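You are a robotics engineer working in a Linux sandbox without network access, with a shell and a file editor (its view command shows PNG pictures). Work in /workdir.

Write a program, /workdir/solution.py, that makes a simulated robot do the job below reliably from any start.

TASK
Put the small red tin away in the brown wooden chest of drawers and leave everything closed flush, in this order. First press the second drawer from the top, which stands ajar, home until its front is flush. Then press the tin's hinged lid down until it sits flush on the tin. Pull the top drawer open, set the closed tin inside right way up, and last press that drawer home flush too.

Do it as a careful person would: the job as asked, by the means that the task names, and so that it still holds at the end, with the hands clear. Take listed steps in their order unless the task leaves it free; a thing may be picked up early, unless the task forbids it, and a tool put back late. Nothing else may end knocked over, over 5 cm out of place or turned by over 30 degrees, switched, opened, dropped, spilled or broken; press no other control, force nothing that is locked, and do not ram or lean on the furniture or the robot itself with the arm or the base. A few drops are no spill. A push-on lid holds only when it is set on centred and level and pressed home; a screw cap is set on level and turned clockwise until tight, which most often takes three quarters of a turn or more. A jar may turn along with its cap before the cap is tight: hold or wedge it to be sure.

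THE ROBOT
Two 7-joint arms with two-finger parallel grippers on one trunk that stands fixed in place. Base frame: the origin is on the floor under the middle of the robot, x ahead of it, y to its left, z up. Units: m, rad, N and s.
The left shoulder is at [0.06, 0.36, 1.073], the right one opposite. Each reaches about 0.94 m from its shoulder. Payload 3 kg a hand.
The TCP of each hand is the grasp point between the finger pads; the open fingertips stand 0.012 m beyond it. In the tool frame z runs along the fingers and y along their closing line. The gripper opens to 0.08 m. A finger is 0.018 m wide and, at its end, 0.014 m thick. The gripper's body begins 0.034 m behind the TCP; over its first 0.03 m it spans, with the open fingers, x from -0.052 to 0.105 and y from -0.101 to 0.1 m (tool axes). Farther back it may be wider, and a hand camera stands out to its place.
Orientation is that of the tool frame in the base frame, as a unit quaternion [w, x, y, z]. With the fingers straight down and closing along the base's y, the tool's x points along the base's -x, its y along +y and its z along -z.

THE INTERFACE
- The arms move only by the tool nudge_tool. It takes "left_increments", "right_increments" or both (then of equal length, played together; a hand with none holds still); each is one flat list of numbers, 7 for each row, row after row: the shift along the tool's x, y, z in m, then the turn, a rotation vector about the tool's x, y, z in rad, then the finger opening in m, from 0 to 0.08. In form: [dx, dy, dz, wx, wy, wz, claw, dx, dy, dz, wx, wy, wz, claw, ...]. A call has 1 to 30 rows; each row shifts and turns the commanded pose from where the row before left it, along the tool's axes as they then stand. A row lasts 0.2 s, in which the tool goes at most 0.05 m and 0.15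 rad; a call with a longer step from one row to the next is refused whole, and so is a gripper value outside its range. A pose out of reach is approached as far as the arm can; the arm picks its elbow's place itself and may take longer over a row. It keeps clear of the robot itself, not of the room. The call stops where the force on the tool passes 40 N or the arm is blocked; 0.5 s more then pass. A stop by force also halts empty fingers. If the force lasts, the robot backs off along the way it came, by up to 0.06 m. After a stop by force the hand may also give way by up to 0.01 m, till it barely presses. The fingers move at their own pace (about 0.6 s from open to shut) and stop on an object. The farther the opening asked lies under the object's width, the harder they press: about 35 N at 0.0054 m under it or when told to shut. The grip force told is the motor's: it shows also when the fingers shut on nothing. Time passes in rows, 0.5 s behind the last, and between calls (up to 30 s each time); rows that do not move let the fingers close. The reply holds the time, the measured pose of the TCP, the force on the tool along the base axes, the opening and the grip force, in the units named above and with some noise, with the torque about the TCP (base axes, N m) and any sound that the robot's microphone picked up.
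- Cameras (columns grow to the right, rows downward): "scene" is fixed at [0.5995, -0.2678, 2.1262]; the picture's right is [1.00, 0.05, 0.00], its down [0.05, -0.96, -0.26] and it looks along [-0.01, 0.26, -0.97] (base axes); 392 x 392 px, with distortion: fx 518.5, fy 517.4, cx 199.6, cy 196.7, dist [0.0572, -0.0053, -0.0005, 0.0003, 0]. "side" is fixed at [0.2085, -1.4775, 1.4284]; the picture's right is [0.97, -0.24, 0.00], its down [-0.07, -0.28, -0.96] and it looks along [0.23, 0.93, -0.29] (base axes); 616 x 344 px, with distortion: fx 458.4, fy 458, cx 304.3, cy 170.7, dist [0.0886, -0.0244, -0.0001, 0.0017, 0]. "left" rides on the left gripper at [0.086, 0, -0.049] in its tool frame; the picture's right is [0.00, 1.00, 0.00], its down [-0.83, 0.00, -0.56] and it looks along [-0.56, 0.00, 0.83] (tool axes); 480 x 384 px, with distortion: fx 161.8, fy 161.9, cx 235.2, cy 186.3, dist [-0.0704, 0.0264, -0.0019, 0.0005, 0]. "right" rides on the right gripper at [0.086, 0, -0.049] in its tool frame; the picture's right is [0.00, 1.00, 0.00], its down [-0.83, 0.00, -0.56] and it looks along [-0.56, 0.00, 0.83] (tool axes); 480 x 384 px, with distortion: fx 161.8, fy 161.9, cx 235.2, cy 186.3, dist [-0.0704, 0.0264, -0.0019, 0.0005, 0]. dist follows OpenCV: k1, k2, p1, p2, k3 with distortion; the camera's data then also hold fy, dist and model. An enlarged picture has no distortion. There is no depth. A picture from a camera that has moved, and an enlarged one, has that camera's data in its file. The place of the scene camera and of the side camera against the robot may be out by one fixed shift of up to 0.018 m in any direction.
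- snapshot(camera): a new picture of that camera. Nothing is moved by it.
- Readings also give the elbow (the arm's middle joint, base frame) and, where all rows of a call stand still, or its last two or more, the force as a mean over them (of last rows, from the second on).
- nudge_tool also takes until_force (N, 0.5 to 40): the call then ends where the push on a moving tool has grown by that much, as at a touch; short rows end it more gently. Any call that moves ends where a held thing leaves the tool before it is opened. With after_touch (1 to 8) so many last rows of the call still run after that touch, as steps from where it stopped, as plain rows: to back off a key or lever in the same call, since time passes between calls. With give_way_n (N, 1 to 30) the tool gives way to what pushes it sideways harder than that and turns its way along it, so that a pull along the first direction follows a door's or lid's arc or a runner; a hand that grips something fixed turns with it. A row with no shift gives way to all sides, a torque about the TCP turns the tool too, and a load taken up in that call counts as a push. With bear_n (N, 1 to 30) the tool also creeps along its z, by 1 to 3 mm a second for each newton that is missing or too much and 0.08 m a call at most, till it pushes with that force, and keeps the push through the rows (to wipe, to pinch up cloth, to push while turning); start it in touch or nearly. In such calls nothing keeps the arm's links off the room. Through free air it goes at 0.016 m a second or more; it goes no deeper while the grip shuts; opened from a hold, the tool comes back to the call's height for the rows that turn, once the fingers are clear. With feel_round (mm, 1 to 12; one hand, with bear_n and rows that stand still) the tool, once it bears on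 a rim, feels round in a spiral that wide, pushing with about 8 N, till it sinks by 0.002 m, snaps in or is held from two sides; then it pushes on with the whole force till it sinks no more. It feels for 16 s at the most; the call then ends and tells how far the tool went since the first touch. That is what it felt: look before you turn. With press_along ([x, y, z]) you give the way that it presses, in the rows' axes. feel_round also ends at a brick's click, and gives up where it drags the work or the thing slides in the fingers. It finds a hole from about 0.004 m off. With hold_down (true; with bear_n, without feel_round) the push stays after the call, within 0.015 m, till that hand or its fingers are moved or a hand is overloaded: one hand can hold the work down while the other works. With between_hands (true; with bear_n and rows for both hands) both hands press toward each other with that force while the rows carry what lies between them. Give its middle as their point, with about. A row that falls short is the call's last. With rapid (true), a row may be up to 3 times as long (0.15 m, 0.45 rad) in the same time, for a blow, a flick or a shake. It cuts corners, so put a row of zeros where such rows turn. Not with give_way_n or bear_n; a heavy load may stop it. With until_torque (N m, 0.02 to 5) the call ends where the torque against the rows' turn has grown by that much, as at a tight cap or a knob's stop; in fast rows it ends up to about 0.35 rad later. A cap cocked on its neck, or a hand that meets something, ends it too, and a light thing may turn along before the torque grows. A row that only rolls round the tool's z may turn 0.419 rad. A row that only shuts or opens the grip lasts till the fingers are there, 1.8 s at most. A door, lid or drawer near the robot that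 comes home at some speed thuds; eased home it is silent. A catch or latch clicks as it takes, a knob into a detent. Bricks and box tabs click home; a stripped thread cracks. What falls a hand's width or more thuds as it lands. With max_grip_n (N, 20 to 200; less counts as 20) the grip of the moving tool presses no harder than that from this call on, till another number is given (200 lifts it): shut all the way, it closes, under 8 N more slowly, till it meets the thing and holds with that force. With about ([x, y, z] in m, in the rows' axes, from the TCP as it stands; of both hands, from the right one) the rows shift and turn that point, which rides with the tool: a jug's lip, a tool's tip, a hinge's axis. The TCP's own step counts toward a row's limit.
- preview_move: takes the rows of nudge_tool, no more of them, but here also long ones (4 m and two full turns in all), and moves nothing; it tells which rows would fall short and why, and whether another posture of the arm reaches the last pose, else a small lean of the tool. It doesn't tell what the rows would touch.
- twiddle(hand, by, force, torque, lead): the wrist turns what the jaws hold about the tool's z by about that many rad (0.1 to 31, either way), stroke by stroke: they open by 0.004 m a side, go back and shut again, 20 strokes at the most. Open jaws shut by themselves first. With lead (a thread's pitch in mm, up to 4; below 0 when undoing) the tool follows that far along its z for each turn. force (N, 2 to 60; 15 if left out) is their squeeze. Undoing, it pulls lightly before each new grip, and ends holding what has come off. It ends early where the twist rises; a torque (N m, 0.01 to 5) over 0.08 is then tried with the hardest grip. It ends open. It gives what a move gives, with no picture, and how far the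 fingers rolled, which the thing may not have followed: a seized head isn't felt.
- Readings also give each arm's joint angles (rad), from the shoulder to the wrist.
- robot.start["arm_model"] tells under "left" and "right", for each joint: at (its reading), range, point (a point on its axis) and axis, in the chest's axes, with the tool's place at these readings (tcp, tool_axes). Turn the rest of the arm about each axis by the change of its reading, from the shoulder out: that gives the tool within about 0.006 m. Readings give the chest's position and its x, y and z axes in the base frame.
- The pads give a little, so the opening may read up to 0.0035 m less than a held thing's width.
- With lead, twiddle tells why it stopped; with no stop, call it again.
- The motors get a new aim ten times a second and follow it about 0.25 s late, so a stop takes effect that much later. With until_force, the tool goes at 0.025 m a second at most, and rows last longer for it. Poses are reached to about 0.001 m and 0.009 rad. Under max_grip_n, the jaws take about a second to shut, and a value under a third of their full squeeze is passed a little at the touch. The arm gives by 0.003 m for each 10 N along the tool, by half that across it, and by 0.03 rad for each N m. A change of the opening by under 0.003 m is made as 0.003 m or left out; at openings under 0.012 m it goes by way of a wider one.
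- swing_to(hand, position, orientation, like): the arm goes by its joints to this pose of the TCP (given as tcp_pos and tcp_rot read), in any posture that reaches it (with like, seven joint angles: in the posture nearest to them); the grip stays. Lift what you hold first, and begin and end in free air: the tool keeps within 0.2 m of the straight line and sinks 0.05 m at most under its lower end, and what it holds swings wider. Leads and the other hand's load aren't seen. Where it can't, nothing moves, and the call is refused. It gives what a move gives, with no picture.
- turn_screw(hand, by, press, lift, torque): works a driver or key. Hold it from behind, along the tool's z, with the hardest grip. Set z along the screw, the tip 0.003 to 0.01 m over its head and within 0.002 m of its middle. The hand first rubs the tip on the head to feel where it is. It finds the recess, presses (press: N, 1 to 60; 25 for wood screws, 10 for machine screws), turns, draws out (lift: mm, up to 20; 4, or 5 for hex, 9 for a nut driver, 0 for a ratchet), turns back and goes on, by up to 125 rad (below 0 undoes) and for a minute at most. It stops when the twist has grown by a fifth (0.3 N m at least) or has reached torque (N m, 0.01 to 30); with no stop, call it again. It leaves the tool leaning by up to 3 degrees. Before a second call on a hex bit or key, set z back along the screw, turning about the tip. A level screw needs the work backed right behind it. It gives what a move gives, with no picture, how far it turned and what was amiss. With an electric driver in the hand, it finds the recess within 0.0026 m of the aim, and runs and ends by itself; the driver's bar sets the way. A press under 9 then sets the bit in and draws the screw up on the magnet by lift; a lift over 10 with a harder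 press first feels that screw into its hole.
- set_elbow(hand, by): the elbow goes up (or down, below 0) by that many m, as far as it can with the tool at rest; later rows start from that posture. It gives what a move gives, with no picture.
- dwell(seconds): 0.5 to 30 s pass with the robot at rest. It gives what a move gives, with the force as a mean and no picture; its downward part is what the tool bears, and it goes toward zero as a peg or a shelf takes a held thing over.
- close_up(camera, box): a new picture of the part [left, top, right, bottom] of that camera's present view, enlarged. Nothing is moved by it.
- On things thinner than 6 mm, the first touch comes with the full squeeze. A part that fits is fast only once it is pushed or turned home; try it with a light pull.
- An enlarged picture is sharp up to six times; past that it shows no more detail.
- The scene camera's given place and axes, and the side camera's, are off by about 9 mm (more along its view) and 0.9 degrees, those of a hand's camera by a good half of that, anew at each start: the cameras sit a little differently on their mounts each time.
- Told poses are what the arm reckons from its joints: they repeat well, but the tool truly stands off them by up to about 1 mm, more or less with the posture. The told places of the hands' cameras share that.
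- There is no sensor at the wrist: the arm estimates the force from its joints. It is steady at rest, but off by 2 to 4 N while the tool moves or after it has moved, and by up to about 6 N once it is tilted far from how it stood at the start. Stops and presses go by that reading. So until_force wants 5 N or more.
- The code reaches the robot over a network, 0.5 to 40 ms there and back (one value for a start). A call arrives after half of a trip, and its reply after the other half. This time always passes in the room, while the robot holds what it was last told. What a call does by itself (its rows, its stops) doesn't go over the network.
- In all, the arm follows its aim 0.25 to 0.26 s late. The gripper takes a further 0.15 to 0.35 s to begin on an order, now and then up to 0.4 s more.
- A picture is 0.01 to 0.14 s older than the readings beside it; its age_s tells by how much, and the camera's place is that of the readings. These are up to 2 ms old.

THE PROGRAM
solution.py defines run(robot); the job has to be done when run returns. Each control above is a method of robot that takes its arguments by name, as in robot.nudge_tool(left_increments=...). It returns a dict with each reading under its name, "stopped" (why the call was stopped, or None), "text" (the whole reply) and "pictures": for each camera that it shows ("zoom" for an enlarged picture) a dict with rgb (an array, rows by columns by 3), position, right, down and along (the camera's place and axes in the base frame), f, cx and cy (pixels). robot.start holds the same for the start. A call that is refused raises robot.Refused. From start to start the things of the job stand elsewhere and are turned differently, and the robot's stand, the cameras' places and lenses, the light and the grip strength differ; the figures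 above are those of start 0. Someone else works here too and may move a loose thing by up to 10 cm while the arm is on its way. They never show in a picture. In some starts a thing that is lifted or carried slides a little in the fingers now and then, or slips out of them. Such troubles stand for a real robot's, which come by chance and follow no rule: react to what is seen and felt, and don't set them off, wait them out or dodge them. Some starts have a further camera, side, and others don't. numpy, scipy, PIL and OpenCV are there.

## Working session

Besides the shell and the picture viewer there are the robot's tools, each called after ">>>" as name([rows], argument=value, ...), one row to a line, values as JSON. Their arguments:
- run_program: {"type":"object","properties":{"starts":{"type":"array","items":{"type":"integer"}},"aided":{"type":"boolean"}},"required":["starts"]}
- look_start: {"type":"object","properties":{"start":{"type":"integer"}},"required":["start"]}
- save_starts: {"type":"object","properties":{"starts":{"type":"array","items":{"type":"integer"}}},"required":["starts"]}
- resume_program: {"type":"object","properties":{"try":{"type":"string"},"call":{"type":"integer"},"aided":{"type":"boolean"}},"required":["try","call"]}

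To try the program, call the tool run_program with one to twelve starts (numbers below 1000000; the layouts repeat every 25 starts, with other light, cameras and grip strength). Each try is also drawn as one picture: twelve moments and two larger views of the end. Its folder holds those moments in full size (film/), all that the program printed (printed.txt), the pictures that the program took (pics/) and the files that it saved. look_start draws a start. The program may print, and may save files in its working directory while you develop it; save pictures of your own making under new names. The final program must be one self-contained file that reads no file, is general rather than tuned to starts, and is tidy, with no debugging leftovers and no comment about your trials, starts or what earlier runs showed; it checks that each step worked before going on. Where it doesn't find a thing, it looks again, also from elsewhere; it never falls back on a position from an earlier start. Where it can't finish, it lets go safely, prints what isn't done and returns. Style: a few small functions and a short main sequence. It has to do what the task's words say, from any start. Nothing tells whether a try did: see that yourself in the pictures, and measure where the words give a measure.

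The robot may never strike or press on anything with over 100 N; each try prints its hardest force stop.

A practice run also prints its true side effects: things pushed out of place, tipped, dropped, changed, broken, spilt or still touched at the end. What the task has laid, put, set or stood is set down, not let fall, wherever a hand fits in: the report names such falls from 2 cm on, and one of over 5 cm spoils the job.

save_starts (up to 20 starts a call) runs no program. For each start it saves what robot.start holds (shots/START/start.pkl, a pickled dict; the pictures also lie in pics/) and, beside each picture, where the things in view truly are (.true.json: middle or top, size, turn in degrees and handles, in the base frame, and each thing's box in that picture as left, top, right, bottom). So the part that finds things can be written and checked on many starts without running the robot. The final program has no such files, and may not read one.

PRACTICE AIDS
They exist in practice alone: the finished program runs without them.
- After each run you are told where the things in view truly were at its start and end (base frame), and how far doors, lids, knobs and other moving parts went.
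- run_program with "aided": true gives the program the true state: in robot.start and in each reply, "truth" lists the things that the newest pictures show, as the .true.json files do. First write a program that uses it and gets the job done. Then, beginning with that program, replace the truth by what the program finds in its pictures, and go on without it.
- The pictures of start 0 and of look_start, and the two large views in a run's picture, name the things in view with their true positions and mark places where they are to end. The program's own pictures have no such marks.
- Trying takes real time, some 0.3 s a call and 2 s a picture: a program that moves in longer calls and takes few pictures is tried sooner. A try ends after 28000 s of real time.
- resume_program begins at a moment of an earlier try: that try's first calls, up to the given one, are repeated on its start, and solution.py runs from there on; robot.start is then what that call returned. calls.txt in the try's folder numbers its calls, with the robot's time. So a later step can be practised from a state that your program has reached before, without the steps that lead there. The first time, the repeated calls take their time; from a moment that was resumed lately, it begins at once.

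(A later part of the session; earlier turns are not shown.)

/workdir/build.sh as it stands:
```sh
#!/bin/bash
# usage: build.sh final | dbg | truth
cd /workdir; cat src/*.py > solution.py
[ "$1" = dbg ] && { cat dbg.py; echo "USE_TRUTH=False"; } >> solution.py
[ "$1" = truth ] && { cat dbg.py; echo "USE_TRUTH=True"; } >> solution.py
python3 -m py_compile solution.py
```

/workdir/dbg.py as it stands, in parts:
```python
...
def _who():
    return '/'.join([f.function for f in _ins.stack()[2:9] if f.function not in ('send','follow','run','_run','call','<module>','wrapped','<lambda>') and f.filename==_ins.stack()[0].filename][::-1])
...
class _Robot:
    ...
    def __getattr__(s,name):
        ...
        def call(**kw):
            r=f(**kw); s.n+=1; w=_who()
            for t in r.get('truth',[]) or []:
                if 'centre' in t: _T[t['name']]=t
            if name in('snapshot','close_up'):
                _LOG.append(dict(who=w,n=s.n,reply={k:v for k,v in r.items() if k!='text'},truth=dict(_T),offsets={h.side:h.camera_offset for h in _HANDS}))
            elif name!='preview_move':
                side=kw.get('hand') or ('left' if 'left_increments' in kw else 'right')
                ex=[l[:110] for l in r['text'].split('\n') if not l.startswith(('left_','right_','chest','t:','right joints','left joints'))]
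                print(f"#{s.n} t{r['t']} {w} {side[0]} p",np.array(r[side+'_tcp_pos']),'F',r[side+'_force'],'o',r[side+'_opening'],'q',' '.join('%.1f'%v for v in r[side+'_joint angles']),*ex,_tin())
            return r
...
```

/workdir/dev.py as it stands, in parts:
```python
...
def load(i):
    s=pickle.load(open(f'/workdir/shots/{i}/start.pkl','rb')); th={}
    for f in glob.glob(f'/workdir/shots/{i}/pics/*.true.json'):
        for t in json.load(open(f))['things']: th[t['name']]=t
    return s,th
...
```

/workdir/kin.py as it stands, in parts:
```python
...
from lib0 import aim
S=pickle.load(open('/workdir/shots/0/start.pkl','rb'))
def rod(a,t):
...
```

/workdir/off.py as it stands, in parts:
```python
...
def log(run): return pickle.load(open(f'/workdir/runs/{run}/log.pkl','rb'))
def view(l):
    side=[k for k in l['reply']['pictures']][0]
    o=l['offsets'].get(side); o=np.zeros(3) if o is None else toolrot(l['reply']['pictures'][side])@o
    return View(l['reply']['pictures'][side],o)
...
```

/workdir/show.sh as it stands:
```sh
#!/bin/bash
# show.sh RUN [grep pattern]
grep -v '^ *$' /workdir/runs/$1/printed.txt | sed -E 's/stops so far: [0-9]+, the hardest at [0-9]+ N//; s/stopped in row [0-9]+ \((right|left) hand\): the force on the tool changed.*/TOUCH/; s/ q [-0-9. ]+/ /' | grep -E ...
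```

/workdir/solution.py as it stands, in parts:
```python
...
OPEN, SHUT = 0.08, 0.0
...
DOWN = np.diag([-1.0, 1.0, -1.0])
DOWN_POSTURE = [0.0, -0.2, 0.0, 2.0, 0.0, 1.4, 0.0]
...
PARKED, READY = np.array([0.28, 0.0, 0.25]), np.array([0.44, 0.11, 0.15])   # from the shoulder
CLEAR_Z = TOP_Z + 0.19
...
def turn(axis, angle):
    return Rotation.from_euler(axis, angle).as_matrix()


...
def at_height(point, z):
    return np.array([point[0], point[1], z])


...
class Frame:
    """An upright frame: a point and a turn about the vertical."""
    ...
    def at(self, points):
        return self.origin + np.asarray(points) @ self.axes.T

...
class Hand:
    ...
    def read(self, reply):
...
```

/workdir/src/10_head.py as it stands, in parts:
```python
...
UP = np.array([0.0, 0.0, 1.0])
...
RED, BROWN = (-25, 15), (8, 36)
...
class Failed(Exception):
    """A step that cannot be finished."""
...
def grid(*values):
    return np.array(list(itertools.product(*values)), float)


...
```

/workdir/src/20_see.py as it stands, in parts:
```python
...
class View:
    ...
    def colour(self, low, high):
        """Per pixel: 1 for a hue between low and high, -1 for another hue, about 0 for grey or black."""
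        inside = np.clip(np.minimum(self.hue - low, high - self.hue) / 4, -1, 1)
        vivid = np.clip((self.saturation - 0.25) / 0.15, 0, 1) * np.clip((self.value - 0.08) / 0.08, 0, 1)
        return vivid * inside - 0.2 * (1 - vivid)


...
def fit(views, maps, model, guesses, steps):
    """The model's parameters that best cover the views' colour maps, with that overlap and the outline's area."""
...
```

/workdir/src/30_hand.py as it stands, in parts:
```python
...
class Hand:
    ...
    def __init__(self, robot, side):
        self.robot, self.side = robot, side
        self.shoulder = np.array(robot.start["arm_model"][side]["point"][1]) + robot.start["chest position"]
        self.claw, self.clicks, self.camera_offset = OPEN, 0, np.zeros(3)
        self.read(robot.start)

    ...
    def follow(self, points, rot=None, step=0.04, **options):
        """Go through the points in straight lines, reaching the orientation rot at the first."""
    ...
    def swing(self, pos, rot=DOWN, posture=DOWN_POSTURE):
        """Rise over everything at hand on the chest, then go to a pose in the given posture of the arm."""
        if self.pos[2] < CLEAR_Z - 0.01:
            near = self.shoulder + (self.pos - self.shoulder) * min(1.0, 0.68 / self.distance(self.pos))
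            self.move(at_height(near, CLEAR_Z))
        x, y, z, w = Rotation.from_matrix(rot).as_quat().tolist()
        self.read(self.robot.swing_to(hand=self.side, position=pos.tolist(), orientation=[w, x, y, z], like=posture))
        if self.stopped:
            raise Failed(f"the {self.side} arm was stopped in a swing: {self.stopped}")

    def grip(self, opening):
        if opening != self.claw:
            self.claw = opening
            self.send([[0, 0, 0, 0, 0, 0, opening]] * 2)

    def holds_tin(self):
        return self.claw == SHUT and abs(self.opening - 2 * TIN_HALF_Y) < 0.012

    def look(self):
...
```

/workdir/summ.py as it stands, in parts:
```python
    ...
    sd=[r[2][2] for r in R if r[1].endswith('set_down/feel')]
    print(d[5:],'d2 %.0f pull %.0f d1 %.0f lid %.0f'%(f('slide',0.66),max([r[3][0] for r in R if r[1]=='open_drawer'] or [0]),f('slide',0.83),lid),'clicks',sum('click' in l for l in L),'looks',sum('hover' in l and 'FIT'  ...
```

>>> run_program(starts=[108,111,119,127,128,130,131,132,134,135,137,138], aided=true)

```text
start 108: the program ran to its end; ended at 210 s after 129 calls; force stops 0; side effects: none; picture: runs/016_start108/film.png
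truly, at the start (base frame, m): chest second drawer middle [0.655, 0.24, 0.604], slid to 0.08 (shut 0.0, open 0.308); key tin lid middle [0.743, 0.04, 1.037], turned to 90.0 degrees (shut 0.0, open 100.0); chest top drawer middle [0.735, 0.24, 0.804], slid to 0.0 (shut 0.0, open 0.308); key tin middle [0.761, 0.066, 0.993], turned 145.0 degrees; door key middle [0.754, 0.055, 0.984], turned 145.0 degrees; door key middle [0.769, 0.076, 0.984], turned 145.0 degrees
truly, at the end (base frame, m): chest second drawer middle [0.735, 0.24, 0.604], slid to 0.0 (shut 0.0, open 0.308); key tin lid middle [0.739, 0.243, 0.782], turned to -0.0 degrees (shut 0.0, open 100.0); chest top drawer middle [0.735, 0.24, 0.804], slid to 0.0 (shut 0.0, open 0.308); key tin middle [0.739, 0.242, 0.767], turned -179.0 degrees
truly, parts that move: chest second drawer slides from 0 (shut) to 308 (open) mm: 80 at the start, -0 to 80 on the way, 0 at the end; key tin lid turns from 0 (shut) to 100 (open) degrees: 90 at the start, -0 to 90 on the way, -0 at the end; chest top drawer slides from 0 (shut) to 308 (open) mm: 0 at the start, 0 to 259.8 on the way, 0 at the end

start 111: the program ran to its end; ended at 182 s after 102 calls; force stops 0; side effects: none; picture: runs/016_start111/film.png
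truly, at the start (base frame, m): chest second drawer middle [0.705, -0.16, 0.604], slid to 0.08 (shut 0.0, open 0.308); key tin lid middle [0.774, -0.38, 1.037], turned to 90.0 degrees (shut 0.0, open 100.0); chest top drawer middle [0.785, -0.16, 0.804], slid to 0.0 (shut 0.0, open 0.308); key tin middle [0.783, -0.349, 0.993], turned 163.0 degrees; door key middle [0.78, -0.362, 0.984], turned 163.0 degrees; door key middle [0.787, -0.337, 0.984], turned 163.0 degrees
truly, at the end (base frame, m): chest second drawer middle [0.785, -0.16, 0.604], slid to 0.0 (shut 0.0, open 0.308); key tin lid middle [0.785, -0.159, 0.782], turned to -0.0 degrees (shut 0.0, open 100.0); chest top drawer middle [0.785, -0.16, 0.804], slid to 0.0 (shut 0.0, open 0.308); key tin middle [0.785, -0.16, 0.767], turned -179.0 degrees
truly, parts that move: chest second drawer slides from 0 (shut) to 308 (open) mm: 80 at the start, -0 to 80 on the way, 0 at the end; key tin lid turns from 0 (shut) to 100 (open) degrees: 90 at the start, -0 to 90 on the way, -0 at the end; chest top drawer slides from 0 (shut) to 308 (open) mm: 0 at the start, 0 to 252.6 on the way, 0 at the end; chest third drawer slides from 0 (shut) to 308 (open) mm: 0 at the start, 0 to 0 on the way, 0 at the end

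start 119: the program ran to its end; ended at 194 s after 114 calls; force stops 0; side effects: none; picture: runs/016_start119/film.png
truly, at the start (base frame, m): chest second drawer middle [0.705, -0.06, 0.604], slid to 0.08 (shut 0.0, open 0.308); key tin lid middle [0.869, -0.186, 1.037], turned to 90.0 degrees (shut 0.0, open 100.0); chest top drawer middle [0.785, -0.06, 0.804], slid to 0.0 (shut 0.0, open 0.308); key tin middle [0.852, -0.213, 0.993], turned -32.0 degrees; motocross helmet middle [0.821, 0.446, 1.103], turned -128.0 degrees; door key middle [0.845, -0.224, 0.984], turned -32.0 degrees; door key middle [0.859, -0.202, 0.984], turned -32.0 degrees; letter middle [0.76, 0.08, 0.981], turned 12.0 degrees
truly, at the end (base frame, m): chest second drawer middle [0.785, -0.06, 0.604], slid to 0.0 (shut 0.0, open 0.308); key tin lid middle [0.791, -0.063, 0.782], turned to -0.0 degrees (shut 0.0, open 100.0); chest top drawer middle [0.785, -0.06, 0.804], slid to 0.0 (shut 0.0, open 0.308); key tin middle [0.791, -0.062, 0.767], turned 0.0 degrees
truly, parts that move: chest second drawer slides from 0 (shut) to 308 (open) mm: 80 at the start, -0 to 80 on the way, 0 at the end; key tin lid turns from 0 (shut) to 100 (open) degrees: 90 at the start, -0 to 90 on the way, -0 at the end; chest top drawer slides from 0 (shut) to 308 (open) mm: 0 at the start, 0 to 261.4 on the way, 0 at the end

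start 127: the program ran to its end; ended at 198 s after 119 calls; force stops 0; side effects: none; picture: runs/016_start127/film.png
truly, at the start (base frame, m): chest second drawer middle [0.755, -0.06, 0.604], slid to 0.08 (shut 0.0, open 0.308); key tin lid middle [0.838, -0.161, 1.037], turned to 90.0 degrees (shut 0.0, open 100.0); chest top drawer middle [0.835, -0.06, 0.804], slid to 0.0 (shut 0.0, open 0.308); key tin middle [0.828, -0.13, 0.993], turned -162.0 degrees; door key middle [0.832, -0.142, 0.984], turned -162.0 degrees; door key middle [0.825, -0.117, 0.984], turned -162.0 degrees; motocross helmet middle [0.871, 0.446, 1.103], turned -128.0 degrees; letter middle [0.81, 0.08, 0.981], turned 12.0 degrees
truly, at the end (base frame, m): chest second drawer middle [0.835, -0.06, 0.604], slid to 0.0 (shut 0.0, open 0.308); key tin lid middle [0.839, -0.058, 0.782], turned to -0.0 degrees (shut 0.0, open 100.0); chest top drawer middle [0.835, -0.06, 0.804], slid to 0.0 (shut 0.0, open 0.308); key tin middle [0.839, -0.059, 0.767], turned 180.0 degrees
truly, parts that move: chest second drawer slides from 0 (shut) to 308 (open) mm: 80 at the start, -0 to 80 on the way, 0 at the end; key tin lid turns from 0 (shut) to 100 (open) degrees: 90 at the start, -0 to 90 on the way, -0 at the end; chest top drawer slides from 0 (shut) to 308 (open) mm: 0 at the start, 0 to 258.4 on the way, 0 at the end; chest third drawer slides from 0 (shut) to 308 (open) mm: 0 at the start, 0 to 0 on the way, 0 at the end

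start 128: the program ran to its end; ended at 203 s after 118 calls; force stops 0; side effects: none; picture: runs/016_start128/film.png
truly, at the start (base frame, m): chest second drawer middle [0.755, -0.11, 0.604], slid to 0.08 (shut 0.0, open 0.308); key tin lid middle [0.811, -0.285, 1.037], turned to 90.0 degrees (shut 0.0, open 100.0); chest top drawer middle [0.835, -0.11, 0.804], slid to 0.0 (shut 0.0, open 0.308); key tin middle [0.825, -0.256, 0.993], turned 154.0 degrees; letter middle [0.81, 0.03, 0.981], turned 12.0 degrees; motocross helmet middle [0.871, 0.396, 1.103], turned -128.0 degrees
truly, at the end (base frame, m): chest second drawer middle [0.835, -0.11, 0.604], slid to 0.0 (shut 0.0, open 0.308); key tin lid middle [0.829, -0.109, 0.782], turned to -0.0 degrees (shut 0.0, open 100.0); chest top drawer middle [0.835, -0.11, 0.804], slid to 0.0 (shut 0.0, open 0.308); key tin middle [0.829, -0.11, 0.767], turned -179.0 degrees
truly, parts that move: chest second drawer slides from 0 (shut) to 308 (open) mm: 80 at the start, -0 to 80 on the way, 0 at the end; key tin lid turns from 0 (shut) to 100 (open) degrees: 90 at the start, -0 to 90 on the way, -0 at the end; chest top drawer slides from 0 (shut) to 308 (open) mm: 0 at the start, 0 to 248 on the way, 0 at the end; chest third drawer slides from 0 (shut) to 308 (open) mm: 0 at the start, 0 to 0 on the way, 0 at the end

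start 130: the program ran to its end; ended at 199 s after 120 calls; force stops 0; side effects: none; picture: runs/016_start130/film.png
truly, at the start (base frame, m): chest second drawer middle [0.705, -0.11, 0.604], slid to 0.08 (shut 0.0, open 0.308); key tin lid middle [0.855, -0.215, 1.037], turned to 90.0 degrees (shut 0.0, open 100.0); chest top drawer middle [0.785, -0.11, 0.804], slid to 0.0 (shut 0.0, open 0.308); key tin middle [0.837, -0.241, 0.993], turned -35.0 degrees; letter middle [0.76, 0.03, 0.981], turned 12.0 degrees; motocross helmet middle [0.821, 0.396, 1.103], turned -128.0 degrees; door key middle [0.829, -0.251, 0.984], turned -35.0 degrees; door key middle [0.844, -0.23, 0.984], turned -35.0 degrees
truly, at the end (base frame, m): chest second drawer middle [0.785, -0.11, 0.604], slid to 0.0 (shut 0.0, open 0.308); key tin lid middle [0.786, -0.113, 0.782], turned to -0.0 degrees (shut 0.0, open 100.0); chest top drawer middle [0.785, -0.11, 0.804], slid to 0.0 (shut 0.0, open 0.308); key tin middle [0.786, -0.112, 0.767], turned 0.0 degrees
truly, parts that move: chest second drawer slides from 0 (shut) to 308 (open) mm: 80 at the start, -0 to 80 on the way, 0 at the end; key tin lid turns from 0 (shut) to 100 (open) degrees: 90 at the start, -0 to 90 on the way, -0 at the end; chest top drawer slides from 0 (shut) to 308 (open) mm: 0 at the start, 0 to 259.5 on the way, 0 at the end; chest third drawer slides from 0 (shut) to 308 (open) mm: 0 at the start, 0 to 0 on the way, 0 at the end

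start 131: the program ran to its end; ended at 216 s after 122 calls; force stops 0; side effects: none; picture: runs/016_start131/film.png
truly, at the start (base frame, m): chest second drawer middle [0.705, -0.01, 0.604], slid to 0.08 (shut 0.0, open 0.308); key tin lid middle [0.757, -0.129, 1.037], turned to 90.0 degrees (shut 0.0, open 100.0); chest top drawer middle [0.785, -0.01, 0.804], slid to 0.0 (shut 0.0, open 0.308); key tin middle [0.789, -0.128, 0.993], turned 93.0 degrees; motocross helmet middle [0.821, 0.496, 1.103], turned -128.0 degrees; door key middle [0.776, -0.129, 0.984], turned 93.0 degrees; letter middle [0.76, 0.13, 0.981], turned 12.0 degrees; door key middle [0.802, -0.128, 0.984], turned 93.0 degrees
truly, at the end (base frame, m): chest second drawer middle [0.785, -0.01, 0.604], slid to 0.0 (shut 0.0, open 0.308); key tin lid middle [0.786, -0.011, 0.782], turned to -0.0 degrees (shut 0.0, open 100.0); chest top drawer middle [0.785, -0.01, 0.804], slid to 0.0 (shut 0.0, open 0.308); key tin middle [0.786, -0.012, 0.767], turned -179.0 degrees
truly, parts that move: chest second drawer slides from 0 (shut) to 308 (open) mm: 80 at the start, -0 to 80 on the way, 0 at the end; key tin lid turns from 0 (shut) to 100 (open) degrees: 90 at the start, -0 to 90 on the way, -0 at the end; chest top drawer slides from 0 (shut) to 308 (open) mm: 0 at the start, 0 to 258 on the way, 0 at the end; chest third drawer slides from 0 (shut) to 308 (open) mm: 0 at the start, 0 to 0 on the way, 0 at the end

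start 132: the program ran to its end; ended at 188 s after 106 calls; force stops 0; side effects: none; picture: runs/016_start132/film.png
truly, at the start (base frame, m): chest second drawer middle [0.705, -0.11, 0.604], slid to 0.08 (shut 0.0, open 0.308); key tin lid middle [0.802, -0.272, 1.037], turned to 90.0 degrees (shut 0.0, open 100.0); chest top drawer middle [0.785, -0.11, 0.804], slid to 0.0 (shut 0.0, open 0.308); key tin middle [0.801, -0.304, 0.993], turned -2.0 degrees; door key middle [0.801, -0.291, 0.984], turned -2.0 degrees; door key middle [0.8, -0.317, 0.984], turned -2.0 degrees; letter middle [0.76, 0.03, 0.981], turned 12.0 degrees; motocross helmet middle [0.821, 0.396, 1.103], turned -128.0 degrees
truly, at the end (base frame, m): chest second drawer middle [0.785, -0.11, 0.604], slid to 0.0 (shut 0.0, open 0.308); key tin lid middle [0.79, -0.11, 0.782], turned to -0.0 degrees (shut 0.0, open 100.0); chest top drawer middle [0.785, -0.11, 0.804], slid to 0.0 (shut 0.0, open 0.308); key tin middle [0.79, -0.109, 0.767], turned 0.0 degrees
truly, parts that move: chest second drawer slides from 0 (shut) to 308 (open) mm: 80 at the start, -0 to 80 on the way, 0 at the end; key tin lid turns from 0 (shut) to 100 (open) degrees: 90 at the start, -0 to 90 on the way, -0 at the end; chest top drawer slides from 0 (shut) to 308 (open) mm: 0 at the start, 0 to 258.4 on the way, 0 at the end; chest third drawer slides from 0 (shut) to 308 (open) mm: 0 at the start, 0 to 0 on the way, 0 at the end

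start 134: the program ran to its end; ended at 201 s after 118 calls; force stops 0; side effects: none; picture: runs/016_start134/film.png
truly, at the start (base frame, m): chest second drawer middle [0.705, -0.06, 0.604], slid to 0.08 (shut 0.0, open 0.308); key tin lid middle [0.816, -0.243, 1.037], turned to 90.0 degrees (shut 0.0, open 100.0); chest top drawer middle [0.785, -0.06, 0.804], slid to 0.0 (shut 0.0, open 0.308); key tin middle [0.838, -0.22, 0.993], turned 137.0 degrees; door key middle [0.83, -0.23, 0.984], turned 137.0 degrees; door key middle [0.847, -0.211, 0.984], turned 137.0 degrees; letter middle [0.76, 0.08, 0.981], turned 12.0 degrees; motocross helmet middle [0.821, 0.446, 1.103], turned -128.0 degrees
truly, at the end (base frame, m): chest second drawer middle [0.785, -0.06, 0.604], slid to 0.0 (shut 0.0, open 0.308); key tin lid middle [0.789, -0.061, 0.782], turned to -0.0 degrees (shut 0.0, open 100.0); chest top drawer middle [0.785, -0.06, 0.804], slid to 0.0 (shut 0.0, open 0.308); key tin middle [0.789, -0.062, 0.767], turned -180.0 degrees
truly, parts that move: chest second drawer slides from 0 (shut) to 308 (open) mm: 80 at the start, -0 to 80 on the way, 0 at the end; key tin lid turns from 0 (shut) to 100 (open) degrees: 90 at the start, -0 to 90 on the way, -0 at the end; chest top drawer slides from 0 (shut) to 308 (open) mm: 0 at the start, 0 to 259 on the way, 0 at the end; chest third drawer slides from 0 (shut) to 308 (open) mm: 0 at the start, 0 to 0 on the way, 0 at the end

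start 135: the program ran to its end; ended at 182 s after 106 calls; force stops 0; side effects: none; picture: runs/016_start135/film.png
truly, at the start (base frame, m): chest second drawer middle [0.705, -0.16, 0.604], slid to 0.08 (shut 0.0, open 0.308); key tin lid middle [0.782, -0.36, 1.037], turned to 90.0 degrees (shut 0.0, open 100.0); chest top drawer middle [0.785, -0.16, 0.804], slid to 0.0 (shut 0.0, open 0.308); key tin middle [0.754, -0.376, 0.993], turned -61.0 degrees; motocross helmet middle [0.821, 0.346, 1.103], turned -128.0 degrees; letter middle [0.76, -0.02, 0.981], turned 12.0 degrees; door key middle [0.742, -0.382, 0.984], turned -61.0 degrees; door key middle [0.765, -0.369, 0.984], turned -61.0 degrees
truly, at the end (base frame, m): chest second drawer middle [0.785, -0.16, 0.604], slid to 0.0 (shut 0.0, open 0.308); key tin lid middle [0.785, -0.162, 0.782], turned to -0.0 degrees (shut 0.0, open 100.0); chest top drawer middle [0.785, -0.16, 0.804], slid to 0.0 (shut 0.0, open 0.308); key tin middle [0.785, -0.161, 0.767], turned 0.0 degrees
truly, parts that move: chest second drawer slides from 0 (shut) to 308 (open) mm: 80 at the start, -0 to 80 on the way, 0 at the end; key tin lid turns from 0 (shut) to 100 (open) degrees: 90 at the start, -0 to 90 on the way, -0 at the end; chest top drawer slides from 0 (shut) to 308 (open) mm: 0 at the start, 0 to 258.4 on the way, 0 at the end; chest third drawer slides from 0 (shut) to 308 (open) mm: 0 at the start, 0 to 0 on the way, 0 at the end

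start 137: the program ran to its end; ended at 181 s after 103 calls; force stops 0; side effects: none; picture: runs/016_start137/film.png
truly, at the start (base frame, m): chest second drawer middle [0.755, -0.16, 0.604], slid to 0.08 (shut 0.0, open 0.308); key tin lid middle [0.798, -0.38, 1.037], turned to 90.0 degrees (shut 0.0, open 100.0); chest top drawer middle [0.835, -0.16, 0.804], slid to 0.0 (shut 0.0, open 0.308); key tin middle [0.782, -0.352, 0.993], turned -150.0 degrees; door key middle [0.776, -0.341, 0.984], turned -150.0 degrees; door key middle [0.789, -0.363, 0.984], turned -150.0 degrees; letter middle [0.81, -0.02, 0.981], turned 12.0 degrees; motocross helmet middle [0.871, 0.346, 1.103], turned -128.0 degrees
truly, at the end (base frame, m): chest second drawer middle [0.835, -0.16, 0.604], slid to 0.0 (shut 0.0, open 0.308); key tin lid middle [0.846, -0.157, 0.782], turned to -0.0 degrees (shut 0.0, open 100.0); chest top drawer middle [0.835, -0.16, 0.804], slid to 0.0 (shut 0.0, open 0.308); key tin middle [0.846, -0.158, 0.767], turned 180.0 degrees
truly, parts that move: chest second drawer slides from 0 (shut) to 308 (open) mm: 80 at the start, -0 to 80 on the way, 0 at the end; key tin lid turns from 0 (shut) to 100 (open) degrees: 90 at the start, -0 to 90 on the way, -0 at the end; chest top drawer slides from 0 (shut) to 308 (open) mm: 0 at the start, 0 to 263.7 on the way, 0 at the end; chest third drawer slides from 0 (shut) to 308 (open) mm: 0 at the start, 0 to 0 on the way, 0 at the end

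start 138: the program ran to its end; ended at 20 s after 11 calls; force stops 0; side effects: none; picture: runs/016_start138/film.png
truly, at the start (base frame, m): chest second drawer middle [0.705, -0.16, 0.604], slid to 0.08 (shut 0.0, open 0.308); key tin lid middle [0.746, -0.38, 1.037], turned to 90.0 degrees (shut 0.0, open 100.0); chest top drawer middle [0.785, -0.16, 0.804], slid to 0.0 (shut 0.0, open 0.308); key tin middle [0.724, -0.357, 0.993], turned -137.0 degrees; motocross helmet middle [0.821, 0.346, 1.103], turned -128.0 degrees; door key middle [0.716, -0.347, 0.984], turned -137.0 degrees; door key middle [0.733, -0.366, 0.984], turned -137.0 degrees; letter middle [0.76, -0.02, 0.981], turned 12.0 degrees
truly, at the end (base frame, m): chest second drawer middle [0.705, -0.16, 0.604], slid to 0.08 (shut 0.0, open 0.308); key tin lid middle [0.746, -0.38, 1.037], turned to 90.0 degrees (shut 0.0, open 100.0); chest top drawer middle [0.785, -0.16, 0.804], slid to 0.0 (shut 0.0, open 0.308); key tin middle [0.724, -0.357, 0.993], turned -137.0 degrees
truly, parts that move: chest second drawer slides from 0 (shut) to 308 (open) mm: 80 at the start, 80 to 80 on the way, 80 at the end; key tin lid turns from 0 (shut) to 100 (open) degrees: 90 at the start, 90 to 90 on the way, 90 at the end; chest top drawer slides from 0 (shut) to 308 (open) mm: 0 at the start, 0 to 0 on the way, 0 at the end
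```

```bash
cd /workdir && python3 summ.py 016; ./show.sh 016_start138 . 170; for d in runs/016_*; do echo -n "$d "; grep 'FIT put_away/tin_in' $d/printed.txt | head -1; done; ls runs/016_start138/pics; cat mont.py
```

```text
016_start108 d2 0 pull 10 d1 0 lid 15 clicks 1 looks 5 z [np.float64(0.769)]
016_start111 d2 0 pull 28 d1 0 lid 0 clicks 1 looks 4 z [np.float64(0.77)]
016_start119 d2 0 pull 12 d1 0 lid 0 clicks 1 looks 5 z [np.float64(0.77)]
016_start127 d2 0 pull 20 d1 0 lid 7 clicks 1 looks 5 z [np.float64(0.769)]
016_start128 d2 0 pull 28 d1 0 lid 10 clicks 1 looks 5 z [np.float64(0.769)]
016_start130 d2 0 pull 20 d1 0 lid 12 clicks 1 looks 5 z [np.float64(0.77)]
016_start131 d2 0 pull 10 d1 0 lid 10 clicks 1 looks 5 z [np.float64(0.769)]
016_start132 d2 0 pull 22 d1 0 lid 0 clicks 1 looks 4 z [np.float64(0.769)]
016_start134 d2 0 pull 18 d1 0 lid 8 clicks 1 looks 5 z [np.float64(0.771)]
016_start135 d2 0 pull 22 d1 0 lid 0 clicks 1 looks 4 z [np.float64(0.769)]
016_start137 d2 0 pull 22 d1 0 lid 0 clicks 1 looks 4 z [np.float64(0.77)]
016_start138 d2 0 pull 0 d1 0 lid 0 clicks 0 looks 0 z [] Stopped: it found no way there; nothing moved. Not done: press the second drawer home; shut the tin;
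#1 t2.4 move l p [0.34  0.361 1.323] F [0.0, -0.1, 0.2] o 0.08 TIN ((0.724, -0.357, 0.993), -137.0, 0, 90.0)
#2 t4.2 calibrate/move r p [ 0.419 -0.18   1.32 ] F [1.0, 0.9, 1.2] o 0.08 
#4 t5.1 find_chest/move r p [ 0.42 -0.18  1.32] F [1.1, 0.8, 0.8] o 0.08 
#6 t7.4 find_chest/move r p [ 0.299 -0.45   1.301] F [1.1, 0.8, 1.1] o 0.08 
FIT find_chest [ 0.645 -0.175 -0.015  0.075] Q0.67 err [ 0.004 -0.015 -0.015 -0.005]
#8 t13.9 face_front/grip r p [ 0.3   -0.45   1.301] F [-0.1, 0.8, 0.0] o 0.0 
#9 t15.4 let_go/grip r p [ 0.3   -0.45   1.301] F [-0.1, 0.8, 0.0] o 0.08 
#10 t20.2 let_go r p [ 0.3   -0.45   1.381] F [1.2, 0.9, 0.6] o 0.08 
Stopped: it found no way there; nothing moved. Not done: press the second drawer home; shut the tin; open the top drawer; set the tin inside; press the top drawer home.
runs/016_start108 FIT put_away/tin_in [ 0.483  0.241  3.159 -0.263] Q0.72 err [ 0.003 -0.001 -0.    -0.263]
runs/016_start111 FIT put_away/tin_in [ 0.531 -0.159  3.184 -0.168] Q0.75 err [-0.002  0.001  0.025 -0.168]
runs/016_start119 FIT put_away/tin_in [ 0.533 -0.062 -0.018 -0.163] Q0.76 err [ 0.003  0.    -0.018 -0.163]
runs/016_start127 FIT put_away/tin_in [ 0.583 -0.06   3.144 -0.067] Q0.77 err [ 0.003 -0.001  0.003 -0.067]
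runs/016_start128 FIT put_away/tin_in [ 0.584 -0.111  3.196 -0.171] Q0.77 err [ 0.003 -0.001  0.037 -0.171]
runs/016_start130 FIT put_away/tin_in [ 0.533 -0.112 -0.022 -0.158] Q0.72 err [ 0.007 -0.    -0.022 -0.158]
runs/016_start131 FIT put_away/tin_in [ 0.529 -0.013  3.164 -0.117] Q0.74 err [ 0.    -0.001  0.005 -0.117]
runs/016_start132 FIT put_away/tin_in [ 0.534 -0.111  6.262 -0.034] Q0.70 err [ 0.003 -0.002 -0.021 -0.034]
runs/016_start134 FIT put_away/tin_in [ 0.535 -0.059  3.168 -0.221] Q0.73 err [ 0.005  0.003  0.026 -0.221]
runs/016_start135 FIT put_away/tin_in [ 0.533 -0.158 -0.044 -0.025] Q0.73 err [ 0.006  0.003 -0.044 -0.025]
runs/016_start137 FIT put_away/tin_in [ 0.586 -0.157  3.144 -0.174] Q0.75 err [ 0.004  0.001  0.003 -0.174]
runs/016_start138 000_left.json
000_left.png
000_right.json
000_right.png
000_scene.json
000_scene.png
000_side.json
000_side.png
003_right.json
003_right.png
006_right.json
006_right.png
008_right.json
008_right.png
import sys, cv2, numpy as np, glob, os
def mont(files,out,cols=3,scale=1.0):
    ims=[]
    for f in files:
        im=cv2.imread(f) if isinstance(f,str) else f
        if scale!=1: im=cv2.resize(im,None,fx=scale,fy=scale,interpolation=cv2.INTER_AREA if scale<1 else cv2.INTER_CUBIC)
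        if isinstance(f,str): cv2.putText(im,os.path.basename(f)[:-4],(4,14),0,0.45,(0,255,255),1)
        ims.append(im)
    h=max(i.shape[0] for i in ims); w=max(i.shape[1] for i in ims)
    rows=(len(ims)+cols-1)//cols
    M=np.zeros((rows*h,cols*w,3),np.uint8)
    for k,im in enumerate(ims):
        M[k//cols*h:k//cols*h+im.shape[0],k%cols*w:k%cols*w+im.shape[1]]=im
    cv2.imwrite(out,M)
if __name__=='__main__':
    mont(sys.argv[4:],sys.argv[1],int(sys.argv[2]),float(sys.argv[3]))
```

```bash
cd /workdir && for d in runs/016_* runs/014_start13 runs/015_*; do echo "$d $(grep -E '^#(8|9) ' $d/printed.txt | sed -E 's/.* p (\[[^]]*\]).* q ([-0-9. ]+).*/\1 \2/' | tr '\n' '|')"; done; cat runs/016_start138/calls.txt | cut -c1-400
```

```text
runs/016_start108 [ 0.421 -0.332  1.322] 0.4 -0.6 -0.2 1.9 -0.1 1.7 0.2 |[ 0.42  -0.33   1.319] 0.4 -0.6 -0.2 2.0 -0.1 1.7 0.2 |
runs/016_start111 [ 0.3  -0.45  1.3 ] 0.1 -0.9 -0.2 2.2 -0.2 1.8 -0.1 |[ 0.489 -0.152  1.17 ] 0.6 -0.4 0.2 2.5 -1.5 1.2 0.8 |
runs/016_start119 [ 0.301 -0.45   1.3  ] 0.2 -0.9 -0.3 2.2 -0.2 1.8 -0.0 |[ 0.503 -0.15   1.17 ] 0.6 -0.3 0.2 2.5 -1.5 1.2 0.8 |
runs/016_start127 [ 0.3   -0.451  1.301] 0.1 -0.9 -0.2 2.2 -0.2 1.8 -0.1 |[ 0.554 -0.15   1.17 ] 0.3 -0.2 0.4 2.3 -1.5 1.2 0.8 |
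runs/016_start128 [ 0.299 -0.45   1.3  ] 0.1 -0.9 -0.2 2.2 -0.2 1.8 -0.1 |[ 0.552 -0.152  1.17 ] 0.5 -0.2 0.2 2.4 -1.5 1.2 0.8 |
runs/016_start130 [ 0.3  -0.45  1.3 ] 0.1 -0.9 -0.2 2.2 -0.2 1.8 -0.1 |[ 0.509 -0.15   1.17 ] 0.6 -0.3 0.2 2.5 -1.5 1.2 0.8 |
runs/016_start131 [ 0.3   -0.45   1.298] 0.2 -0.9 -0.3 2.2 -0.2 1.8 -0.0 |[ 0.494 -0.151  1.17 ] 0.6 -0.3 0.2 2.5 -1.4 1.2 0.8 |
runs/016_start132 [ 0.3  -0.45  1.3 ] 0.1 -0.9 -0.2 2.2 -0.2 1.8 -0.1 |[ 0.494 -0.15   1.17 ] 0.6 -0.3 0.2 2.5 -1.4 1.3 0.8 |
runs/016_start134 [ 0.301 -0.451  1.3  ] 0.2 -0.9 -0.3 2.2 -0.2 1.8 -0.0 |[ 0.5   -0.15   1.169] 0.6 -0.3 0.2 2.5 -1.5 1.3 0.8 |
runs/016_start135 [ 0.301 -0.45   1.299] 0.0 -0.9 -0.2 2.2 -0.1 1.8 -0.1 |[ 0.507 -0.149  1.17 ] 0.6 -0.3 0.2 2.5 -1.5 1.2 0.8 |
runs/016_start137 [ 0.3  -0.45  1.3 ] 0.1 -0.9 -0.2 2.2 -0.2 1.8 -0.1 |[ 0.552 -0.149  1.17 ] 0.3 -0.2 0.4 2.3 -1.5 1.2 0.8 |
runs/016_start138 [ 0.3   -0.45   1.301] 0.0 -0.9 -0.2 2.2 -0.2 1.8 -0.1 |[ 0.3   -0.45   1.301] 0.0 -0.9 -0.2 2.2 -0.2 1.8 -0.1 |
runs/014_start13 [ 0.301 -0.45   1.299] 0.1 -0.9 -0.2 2.2 -0.2 1.8 -0.1 |
runs/015_start0 [ 0.3   -0.45   1.302] 0.2 -0.9 -0.3 2.2 -0.2 1.8 -0.0 |[ 0.5   -0.149  1.17 ] 0.6 -0.3 0.2 2.5 -1.5 1.2 0.8 |
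runs/015_start1 [ 0.3   -0.449  1.301] 0.2 -0.9 -0.3 2.2 -0.2 1.8 -0.0 |[ 0.505 -0.151  1.17 ] 0.6 -0.3 0.2 2.5 -1.5 1.2 0.8 |
runs/015_start20 [ 0.3  -0.45  1.3 ] 0.1 -0.9 -0.2 2.2 -0.2 1.8 -0.1 |[ 0.504 -0.15   1.17 ] 0.6 -0.3 0.2 2.5 -1.5 1.2 0.8 |
runs/015_start21 [ 0.3  -0.45  1.3 ] 0.2 -0.9 -0.3 2.2 -0.2 1.8 -0.0 |
runs/015_start22 [ 0.3   -0.45   1.301] 0.1 -0.9 -0.2 2.2 -0.2 1.8 -0.1 |[ 0.558 -0.151  1.17 ] 0.3 -0.2 0.4 2.3 -1.5 1.2 0.8 |
runs/015_start23 [ 0.3  -0.45  1.3 ] 0.2 -0.9 -0.3 2.2 -0.2 1.8 -0.0 |[ 0.5   -0.152  1.17 ] 0.6 -0.3 0.2 2.5 -1.5 1.2 0.8 |
runs/015_start24 [ 0.3  -0.45  1.3 ] 0.0 -0.9 -0.2 2.2 -0.2 1.8 -0.1 |[ 0.602 -0.149  1.17 ] 0.3 -0.1 0.4 2.2 -1.6 1.2 0.8 |
runs/015_start4 [ 0.3   -0.45   1.301] 0.0 -0.9 -0.2 2.2 -0.2 1.8 -0.1 |[ 0.446 -0.149  1.169] 0.7 -0.4 0.2 2.6 -1.4 1.3 0.8 |
1 2.4 s nudge_tool
2 4.2 s nudge_tool
3 4.2 s snapshot
4 5.1 s nudge_tool
5 5.1 s snapshot
6 7.4 s nudge_tool
7 7.4 s snapshot
8 13.9 s nudge_tool
9 15.4 s nudge_tool
10 20.2 s nudge_tool
```

```bash
cd /workdir && cat > exp_swing.py <<'EOF'

def run(robot):
    np.set_printoptions(precision=3, suppress=True, linewidth=200)
    st=robot.start
    class H(Hand):
        def __init__(s):
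            s.robot,s.side=robot,'right'; s.shoulder=np.array([0.06,-0.36,1.073]); s.claw,s.clicks,s.camera_offset=SHUT,0,np.zeros(3); s.read(st)
    h=H(); home=h.pos.copy(); q0=list(st['right_joint angles']); print(q0)
    def sw(pos,rot,like):
        x,y,z,w=Rotation.from_matrix(rot).as_quat().tolist()
        kw={} if like is None else dict(like=like)
        try:
            r=robot.swing_to(hand='right',position=[float(v) for v in pos],orientation=[w,x,y,z],**kw); h.read(r); return np.array(r['right_joint angles'])
        except robot.Refused as e: return str(e)
    side=-1; like=[0.0,0.3,-0.8*side,2.3,1.8*side,1.7,-0.7*side]
    for yaw in (-0.015,):
      chest=Frame(0.645,-0.175,0,yaw); rot=chest.axes@turn('x',side*np.radians(70))@turn('y',-np.radians(55))@DOWN
      base=at_height(chest.at((-0.135,0.025,0)),CLEAR_Z)
      for d in [(0,0,0),(0,0,0),(0.002,0,0),(0,0,0.02),(-0.02,0,0),(0,0.02,0),(0,-0.02,0),(0.02,0,0),(0,0,0.05),(0,0,0)]:
        r=sw(base+d,rot,like); print(yaw,d,r)
        if not isinstance(r,str): print('   back',sw(home,DOWN,q0))
    print('via ready',sw(h.shoulder+READY,DOWN,DOWN_POSTURE), sw(base,rot,like))
EOF
cat src/*.py exp_swing.py > solution.py
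```

```text
(no output)
```

>>> resume_program(try="016_start138", call=8, aided=true)

```text
start 138: the program ran to its end; ended at 69 s after 22 calls; force stops 0; side effects: none; picture: runs/017_start138/film.png
truly, at the start (base frame, m): chest second drawer middle [0.705, -0.16, 0.604], slid to 0.08 (shut 0.0, open 0.308); key tin lid middle [0.746, -0.38, 1.037], turned to 90.0 degrees (shut 0.0, open 100.0); chest top drawer middle [0.785, -0.16, 0.804], slid to 0.0 (shut 0.0, open 0.308); key tin middle [0.724, -0.357, 0.993], turned -137.0 degrees; motocross helmet middle [0.821, 0.346, 1.103], turned -128.0 degrees; door key middle [0.716, -0.347, 0.984], turned -137.0 degrees; door key middle [0.733, -0.366, 0.984], turned -137.0 degrees; letter middle [0.76, -0.02, 0.981], turned 12.0 degrees
truly, at the end (base frame, m): chest second drawer middle [0.705, -0.16, 0.604], slid to 0.08 (shut 0.0, open 0.308); key tin lid middle [0.746, -0.38, 1.037], turned to 90.0 degrees (shut 0.0, open 100.0); chest top drawer middle [0.785, -0.16, 0.804], slid to 0.0 (shut 0.0, open 0.308); key tin middle [0.724, -0.357, 0.993], turned -137.0 degrees; letter middle [0.76, -0.02, 0.981], turned 12.0 degrees; door key middle [0.716, -0.347, 0.984], turned -137.0 degrees; door key middle [0.733, -0.366, 0.984], turned -137.0 degrees
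truly, parts that move: chest second drawer slides from 0 (shut) to 308 (open) mm: 80 at the start, 80 to 80 on the way, 80 at the end; key tin lid turns from 0 (shut) to 100 (open) degrees: 90 at the start, 90 to 90 on the way, 90 at the end; chest top drawer slides from 0 (shut) to 308 (open) mm: 0 at the start, 0 to 0 on the way, 0 at the end
[0.031, -0.892, -0.19, 2.203, -0.152, 1.82, -0.127]
-0.015 (0, 0, 0) [ 0.557 -0.284  0.227  2.435 -1.457  1.264  0.843]
   back [ 0.021 -0.894 -0.183  2.204 -0.152  1.819 -0.133]
-0.015 (0, 0, 0) [ 0.553 -0.281  0.232  2.431 -1.459  1.269  0.848]
   back [ 0.017 -0.894 -0.185  2.203 -0.143  1.817 -0.138]
-0.015 (0.002, 0, 0) [ 0.562 -0.278  0.222  2.428 -1.459  1.267  0.841]
   back [ 0.019 -0.892 -0.183  2.204 -0.148  1.817 -0.136]
-0.015 (0, 0, 0.02) [ 0.56  -0.307  0.225  2.41  -1.442  1.271  0.798]
   back [ 0.021 -0.892 -0.183  2.203 -0.15   1.817 -0.136]
-0.015 (-0.02, 0, 0) [ 0.585 -0.326  0.239  2.471 -1.424  1.29   0.84 ]
   back [ 0.021 -0.894 -0.185  2.204 -0.147  1.819 -0.136]
-0.015 (0, 0.02, 0) [ 0.476 -0.244  0.34   2.386 -1.424  1.285  0.84 ]
   back [ 0.021 -0.89  -0.187  2.201 -0.145  1.82  -0.138]
-0.015 (0, -0.02, 0) [ 0.543 -0.328  0.202  2.477 -1.48   1.229  0.841]
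   back [ 0.019 -0.892 -0.185  2.203 -0.143  1.817 -0.133]
-0.015 (0.02, 0, 0) [ 0.464 -0.241  0.279  2.388 -1.477  1.232  0.845]
   back [ 0.017 -0.892 -0.185  2.204 -0.143  1.819 -0.14 ]
-0.015 (0, 0, 0.05) [ 0.616 -0.34   0.168  2.377 -1.428  1.279  0.728]
   back [ 0.021 -0.892 -0.185  2.204 -0.15   1.817 -0.131]
-0.015 (0, 0, 0) [ 0.564 -0.283  0.222  2.433 -1.459  1.265  0.845]
   back [ 0.017 -0.894 -0.183  2.204 -0.148  1.815 -0.131]
via ready [ 0.01  -0.346  0.195  2.04   0.065  1.438  0.188] [ 0.555 -0.286  0.229  2.435 -1.457  1.262  0.84 ]
```

```bash
cd /workdir && cat > t_138.py <<'EOF'
from off import *
L=log('016_start138'); print([l['who'] for l in L])
views=[view(l) for l in L[1:3]]
guesses=grid(np.arange(0.5, 0.91, 0.05), np.arange(-0.4, 0.41, 0.1), (0,), (0.08,))
st,c,o=fit(views,[v.colour(*BROWN) for v in views],chest_parts,guesses,(0.03,0.05,0.05,0.03)); print(repr(list(st)),c/o)
s=pickle.load(open('shots/0/start.pkl','rb')); print(s['arm_model']['right']['point'][1], s['chest position'])
EOF
python3 t_138.py; ls runs/016_start138
```

```text
['calibrate/look', 'find_chest/look', 'find_chest/look']
[np.float64(0.6451758875841619), np.float64(-0.1740229669269649), np.float64(-0.014488499216978186), np.float64(0.07480222377654804)] 0.67524207
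[0.06, -0.36, 0.0] [-0.0001, 0.0002, 1.0731]
calls.txt
film
film.png
log.pkl
pics
printed.txt
solution.py
```

```bash
cd /workdir && python3 - <<'EOF'
p='src/30_hand.py'; s=open(p).read()
old=s[s.index("        x, y, z, w = Rotation.from_matrix(rot).as_quat().tolist()"):s.index("    def grip(self")]
new='''        x, y, z, w = Rotation.from_matrix(rot).as_quat().tolist()
        for higher in (0.0, 0.015, 0.03, 0.045, 0.06):
            try:
                self.read(self.robot.swing_to(self.side, (pos + UP * higher).tolist(), [w, x, y, z], posture))
            except self.robot.Refused:
                self.follow([(2 * self.pos + self.shoulder + READY) / 3])
                continue
            if self.stopped:
                raise Failed(f"the {self.side} arm was stopped in a swing: {self.stopped}")
            return
        raise Failed(f"the {self.side} arm finds no way to {np.round(pos, 3)}")

'''
new=new.replace("self.read(self.robot.swing_to(self.side, (pos + UP * higher).tolist(), [w, x, y, z], posture))",
"self.read(self.robot.swing_to(hand=self.side, position=(pos + UP * higher).tolist(),\n                                              orientation=[w, x, y, z], like=posture))")
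s=s.replace(old,new); open(p,'w').write(s)
p='dbg.py'; s=open(p).read()
s=s.replace("            r=f(**kw); s.n+=1; w=_who()","            try: r=f(**kw)\n            except s.Refused as e: print('REFUSED',_who(),name,kw if name=='swing_to' else '',e); raise\n            s.n+=1; w=_who()")
open(p,'w').write(s)
p='summ.py'; s=open(p).read()
s=s.replace("'Not done' in l]","'Not done' in l or 'REFUSED' in l]").replace("'slide'","'press_drawer'")
open(p,'w').write(s)
EOF
./build.sh dbg; sed -n 52,76p src/30_hand.py
```

```text
        """Go slowly toward pos until something is touched; tell whether it was."""
        self.follow([pos], step=0.004, until_force=6)
        return bool(self.stopped)

    def swing(self, pos, rot=DOWN, posture=DOWN_POSTURE):
        """Rise over everything at hand on the chest, then go to a pose in the given posture of the arm."""
        if self.pos[2] < CLEAR_Z - 0.01:
            near = self.shoulder + (self.pos - self.shoulder) * min(1.0, 0.68 / self.distance(self.pos))
            self.move(at_height(near, CLEAR_Z))
        x, y, z, w = Rotation.from_matrix(rot).as_quat().tolist()
        for higher in (0.0, 0.015, 0.03, 0.045, 0.06):
            try:
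                self.read(self.robot.swing_to(hand=self.side, position=(pos + UP * higher).tolist(),
                                              orientation=[w, x, y, z], like=posture))
            except self.robot.Refused:
                self.follow([(2 * self.pos + self.shoulder + READY) / 3])
                continue
            if self.stopped:
                raise Failed(f"the {self.side} arm was stopped in a swing: {self.stopped}")
            return
        raise Failed(f"the {self.side} arm finds no way to {np.round(pos, 3)}")

    def grip(self, opening):
        if opening != self.claw:
            self.claw = opening
```

>>> run_program(starts=[138], aided=true)

```text
start 138: the program ran to its end; ended at 173 s after 107 calls; force stops 0; side effects: none; picture: runs/018_start138/film.png
truly, at the start (base frame, m): chest second drawer middle [0.705, -0.16, 0.604], slid to 0.08 (shut 0.0, open 0.308); key tin lid middle [0.746, -0.38, 1.037], turned to 90.0 degrees (shut 0.0, open 100.0); chest top drawer middle [0.785, -0.16, 0.804], slid to 0.0 (shut 0.0, open 0.308); key tin middle [0.724, -0.357, 0.993], turned -137.0 degrees; motocross helmet middle [0.821, 0.346, 1.103], turned -128.0 degrees; door key middle [0.716, -0.347, 0.984], turned -137.0 degrees; door key middle [0.733, -0.366, 0.984], turned -137.0 degrees; letter middle [0.76, -0.02, 0.981], turned 12.0 degrees
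truly, at the end (base frame, m): chest second drawer middle [0.785, -0.16, 0.604], slid to 0.0 (shut 0.0, open 0.308); key tin lid middle [0.795, -0.159, 0.782], turned to -0.0 degrees (shut 0.0, open 100.0); chest top drawer middle [0.785, -0.16, 0.804], slid to 0.0 (shut 0.0, open 0.308); key tin middle [0.795, -0.16, 0.767], turned 179.0 degrees
truly, parts that move: chest second drawer slides from 0 (shut) to 308 (open) mm: 80 at the start, -0 to 80 on the way, 0 at the end; key tin lid turns from 0 (shut) to 100 (open) degrees: 90 at the start, -0 to 90 on the way, -0 at the end; chest top drawer slides from 0 (shut) to 308 (open) mm: 0 at the start, 0 to 265 on the way, 0 at the end; chest third drawer slides from 0 (shut) to 308 (open) mm: 0 at the start, 0 to 0 on the way, 0 at the end
```

```bash
cd /workdir && python3 summ.py 018; grep -v '^ *$' runs/018_start138/printed.txt | head -12 | cut -c1-330
```

```text
018_start138 d2 20 pull 26 d1 25 lid 0 clicks 1 looks 4 z [np.float64(0.77)]
#1 t2.3 move l p [0.34  0.36  1.323] F [0.1, 0.1, 0.3] o 0.08 q 0.1 -0.8 -0.1 2.1 -0.0 1.8 0.1 TIN ((0.724, -0.357, 0.993), -137.0, 0, 90.0)
#2 t4.1 calibrate/move r p [ 0.419 -0.18   1.32 ] F [0.7, 1.3, 0.8] o 0.08 q 0.1 -0.4 0.2 1.9 0.1 1.7 0.4 
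#4 t5.0 find_chest/move r p [ 0.42 -0.18  1.32] F [1.1, 0.5, 0.7] o 0.08 q 0.1 -0.4 0.2 1.9 0.1 1.7 0.4 
#6 t7.2 find_chest/move r p [ 0.3  -0.45  1.3 ] F [0.7, 0.6, 0.5] o 0.08 q 0.0 -0.9 -0.2 2.2 -0.2 1.8 -0.1 
FIT find_chest [ 0.645 -0.174 -0.015  0.074] Q0.67 err [ 0.004 -0.014 -0.015 -0.006]
#8 t12.7 face_front/grip r p [ 0.299 -0.451  1.3  ] F [0.8, -0.2, 1.1] o 0.0 q 0.0 -0.9 -0.2 2.2 -0.2 1.8 -0.1 
#9 t15.2 face_front/swing_before/swing r p [ 0.51  -0.148  1.17 ] F [2.9, 2.3, -0.8] o 0.0 q 0.6 -0.3 0.2 2.4 -1.5 1.3 0.8 
#10 t17.6 face_front/swing_before/move r p [ 0.51  -0.145  0.83 ] F [1.8, 2.4, -0.9] o 0.0 q 0.6 0.5 0.2 2.3 -1.7 1.4 1.6 
#11 t18.3 face_front/swing_before/move r p [ 0.511 -0.149  0.83 ] F [2.2, 2.8, 0.0] o 0.0 q 0.6 0.5 0.2 2.3 -1.7 1.4 1.6 
#12 t19.3 gauge_front/move r p [ 0.585 -0.15   0.83 ] F [2.3, 2.8, -0.5] o 0.0 q 0.5 0.6 0.2 2.2 -1.8 1.4 1.5 
#13 t22.3 gauge_front/touch_front/feel r p [ 0.626 -0.151  0.83 ] F [0.3, 1.1, -0.4] o 0.0 q 0.5 0.7 0.1 2.1 -1.9 1.3 1.5 stopped in row 12 (right hand): the force on the tool changed by as much as was asked; the commanded pose now  
#14 t23.4 gauge_front/move r p [ 0.511 -0.148  0.83 ] F [2.4, 3.3, -0.6] o 0.0 q 0.6 0.5 0.2 2.4 -1.7 1.4 1.6 
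```

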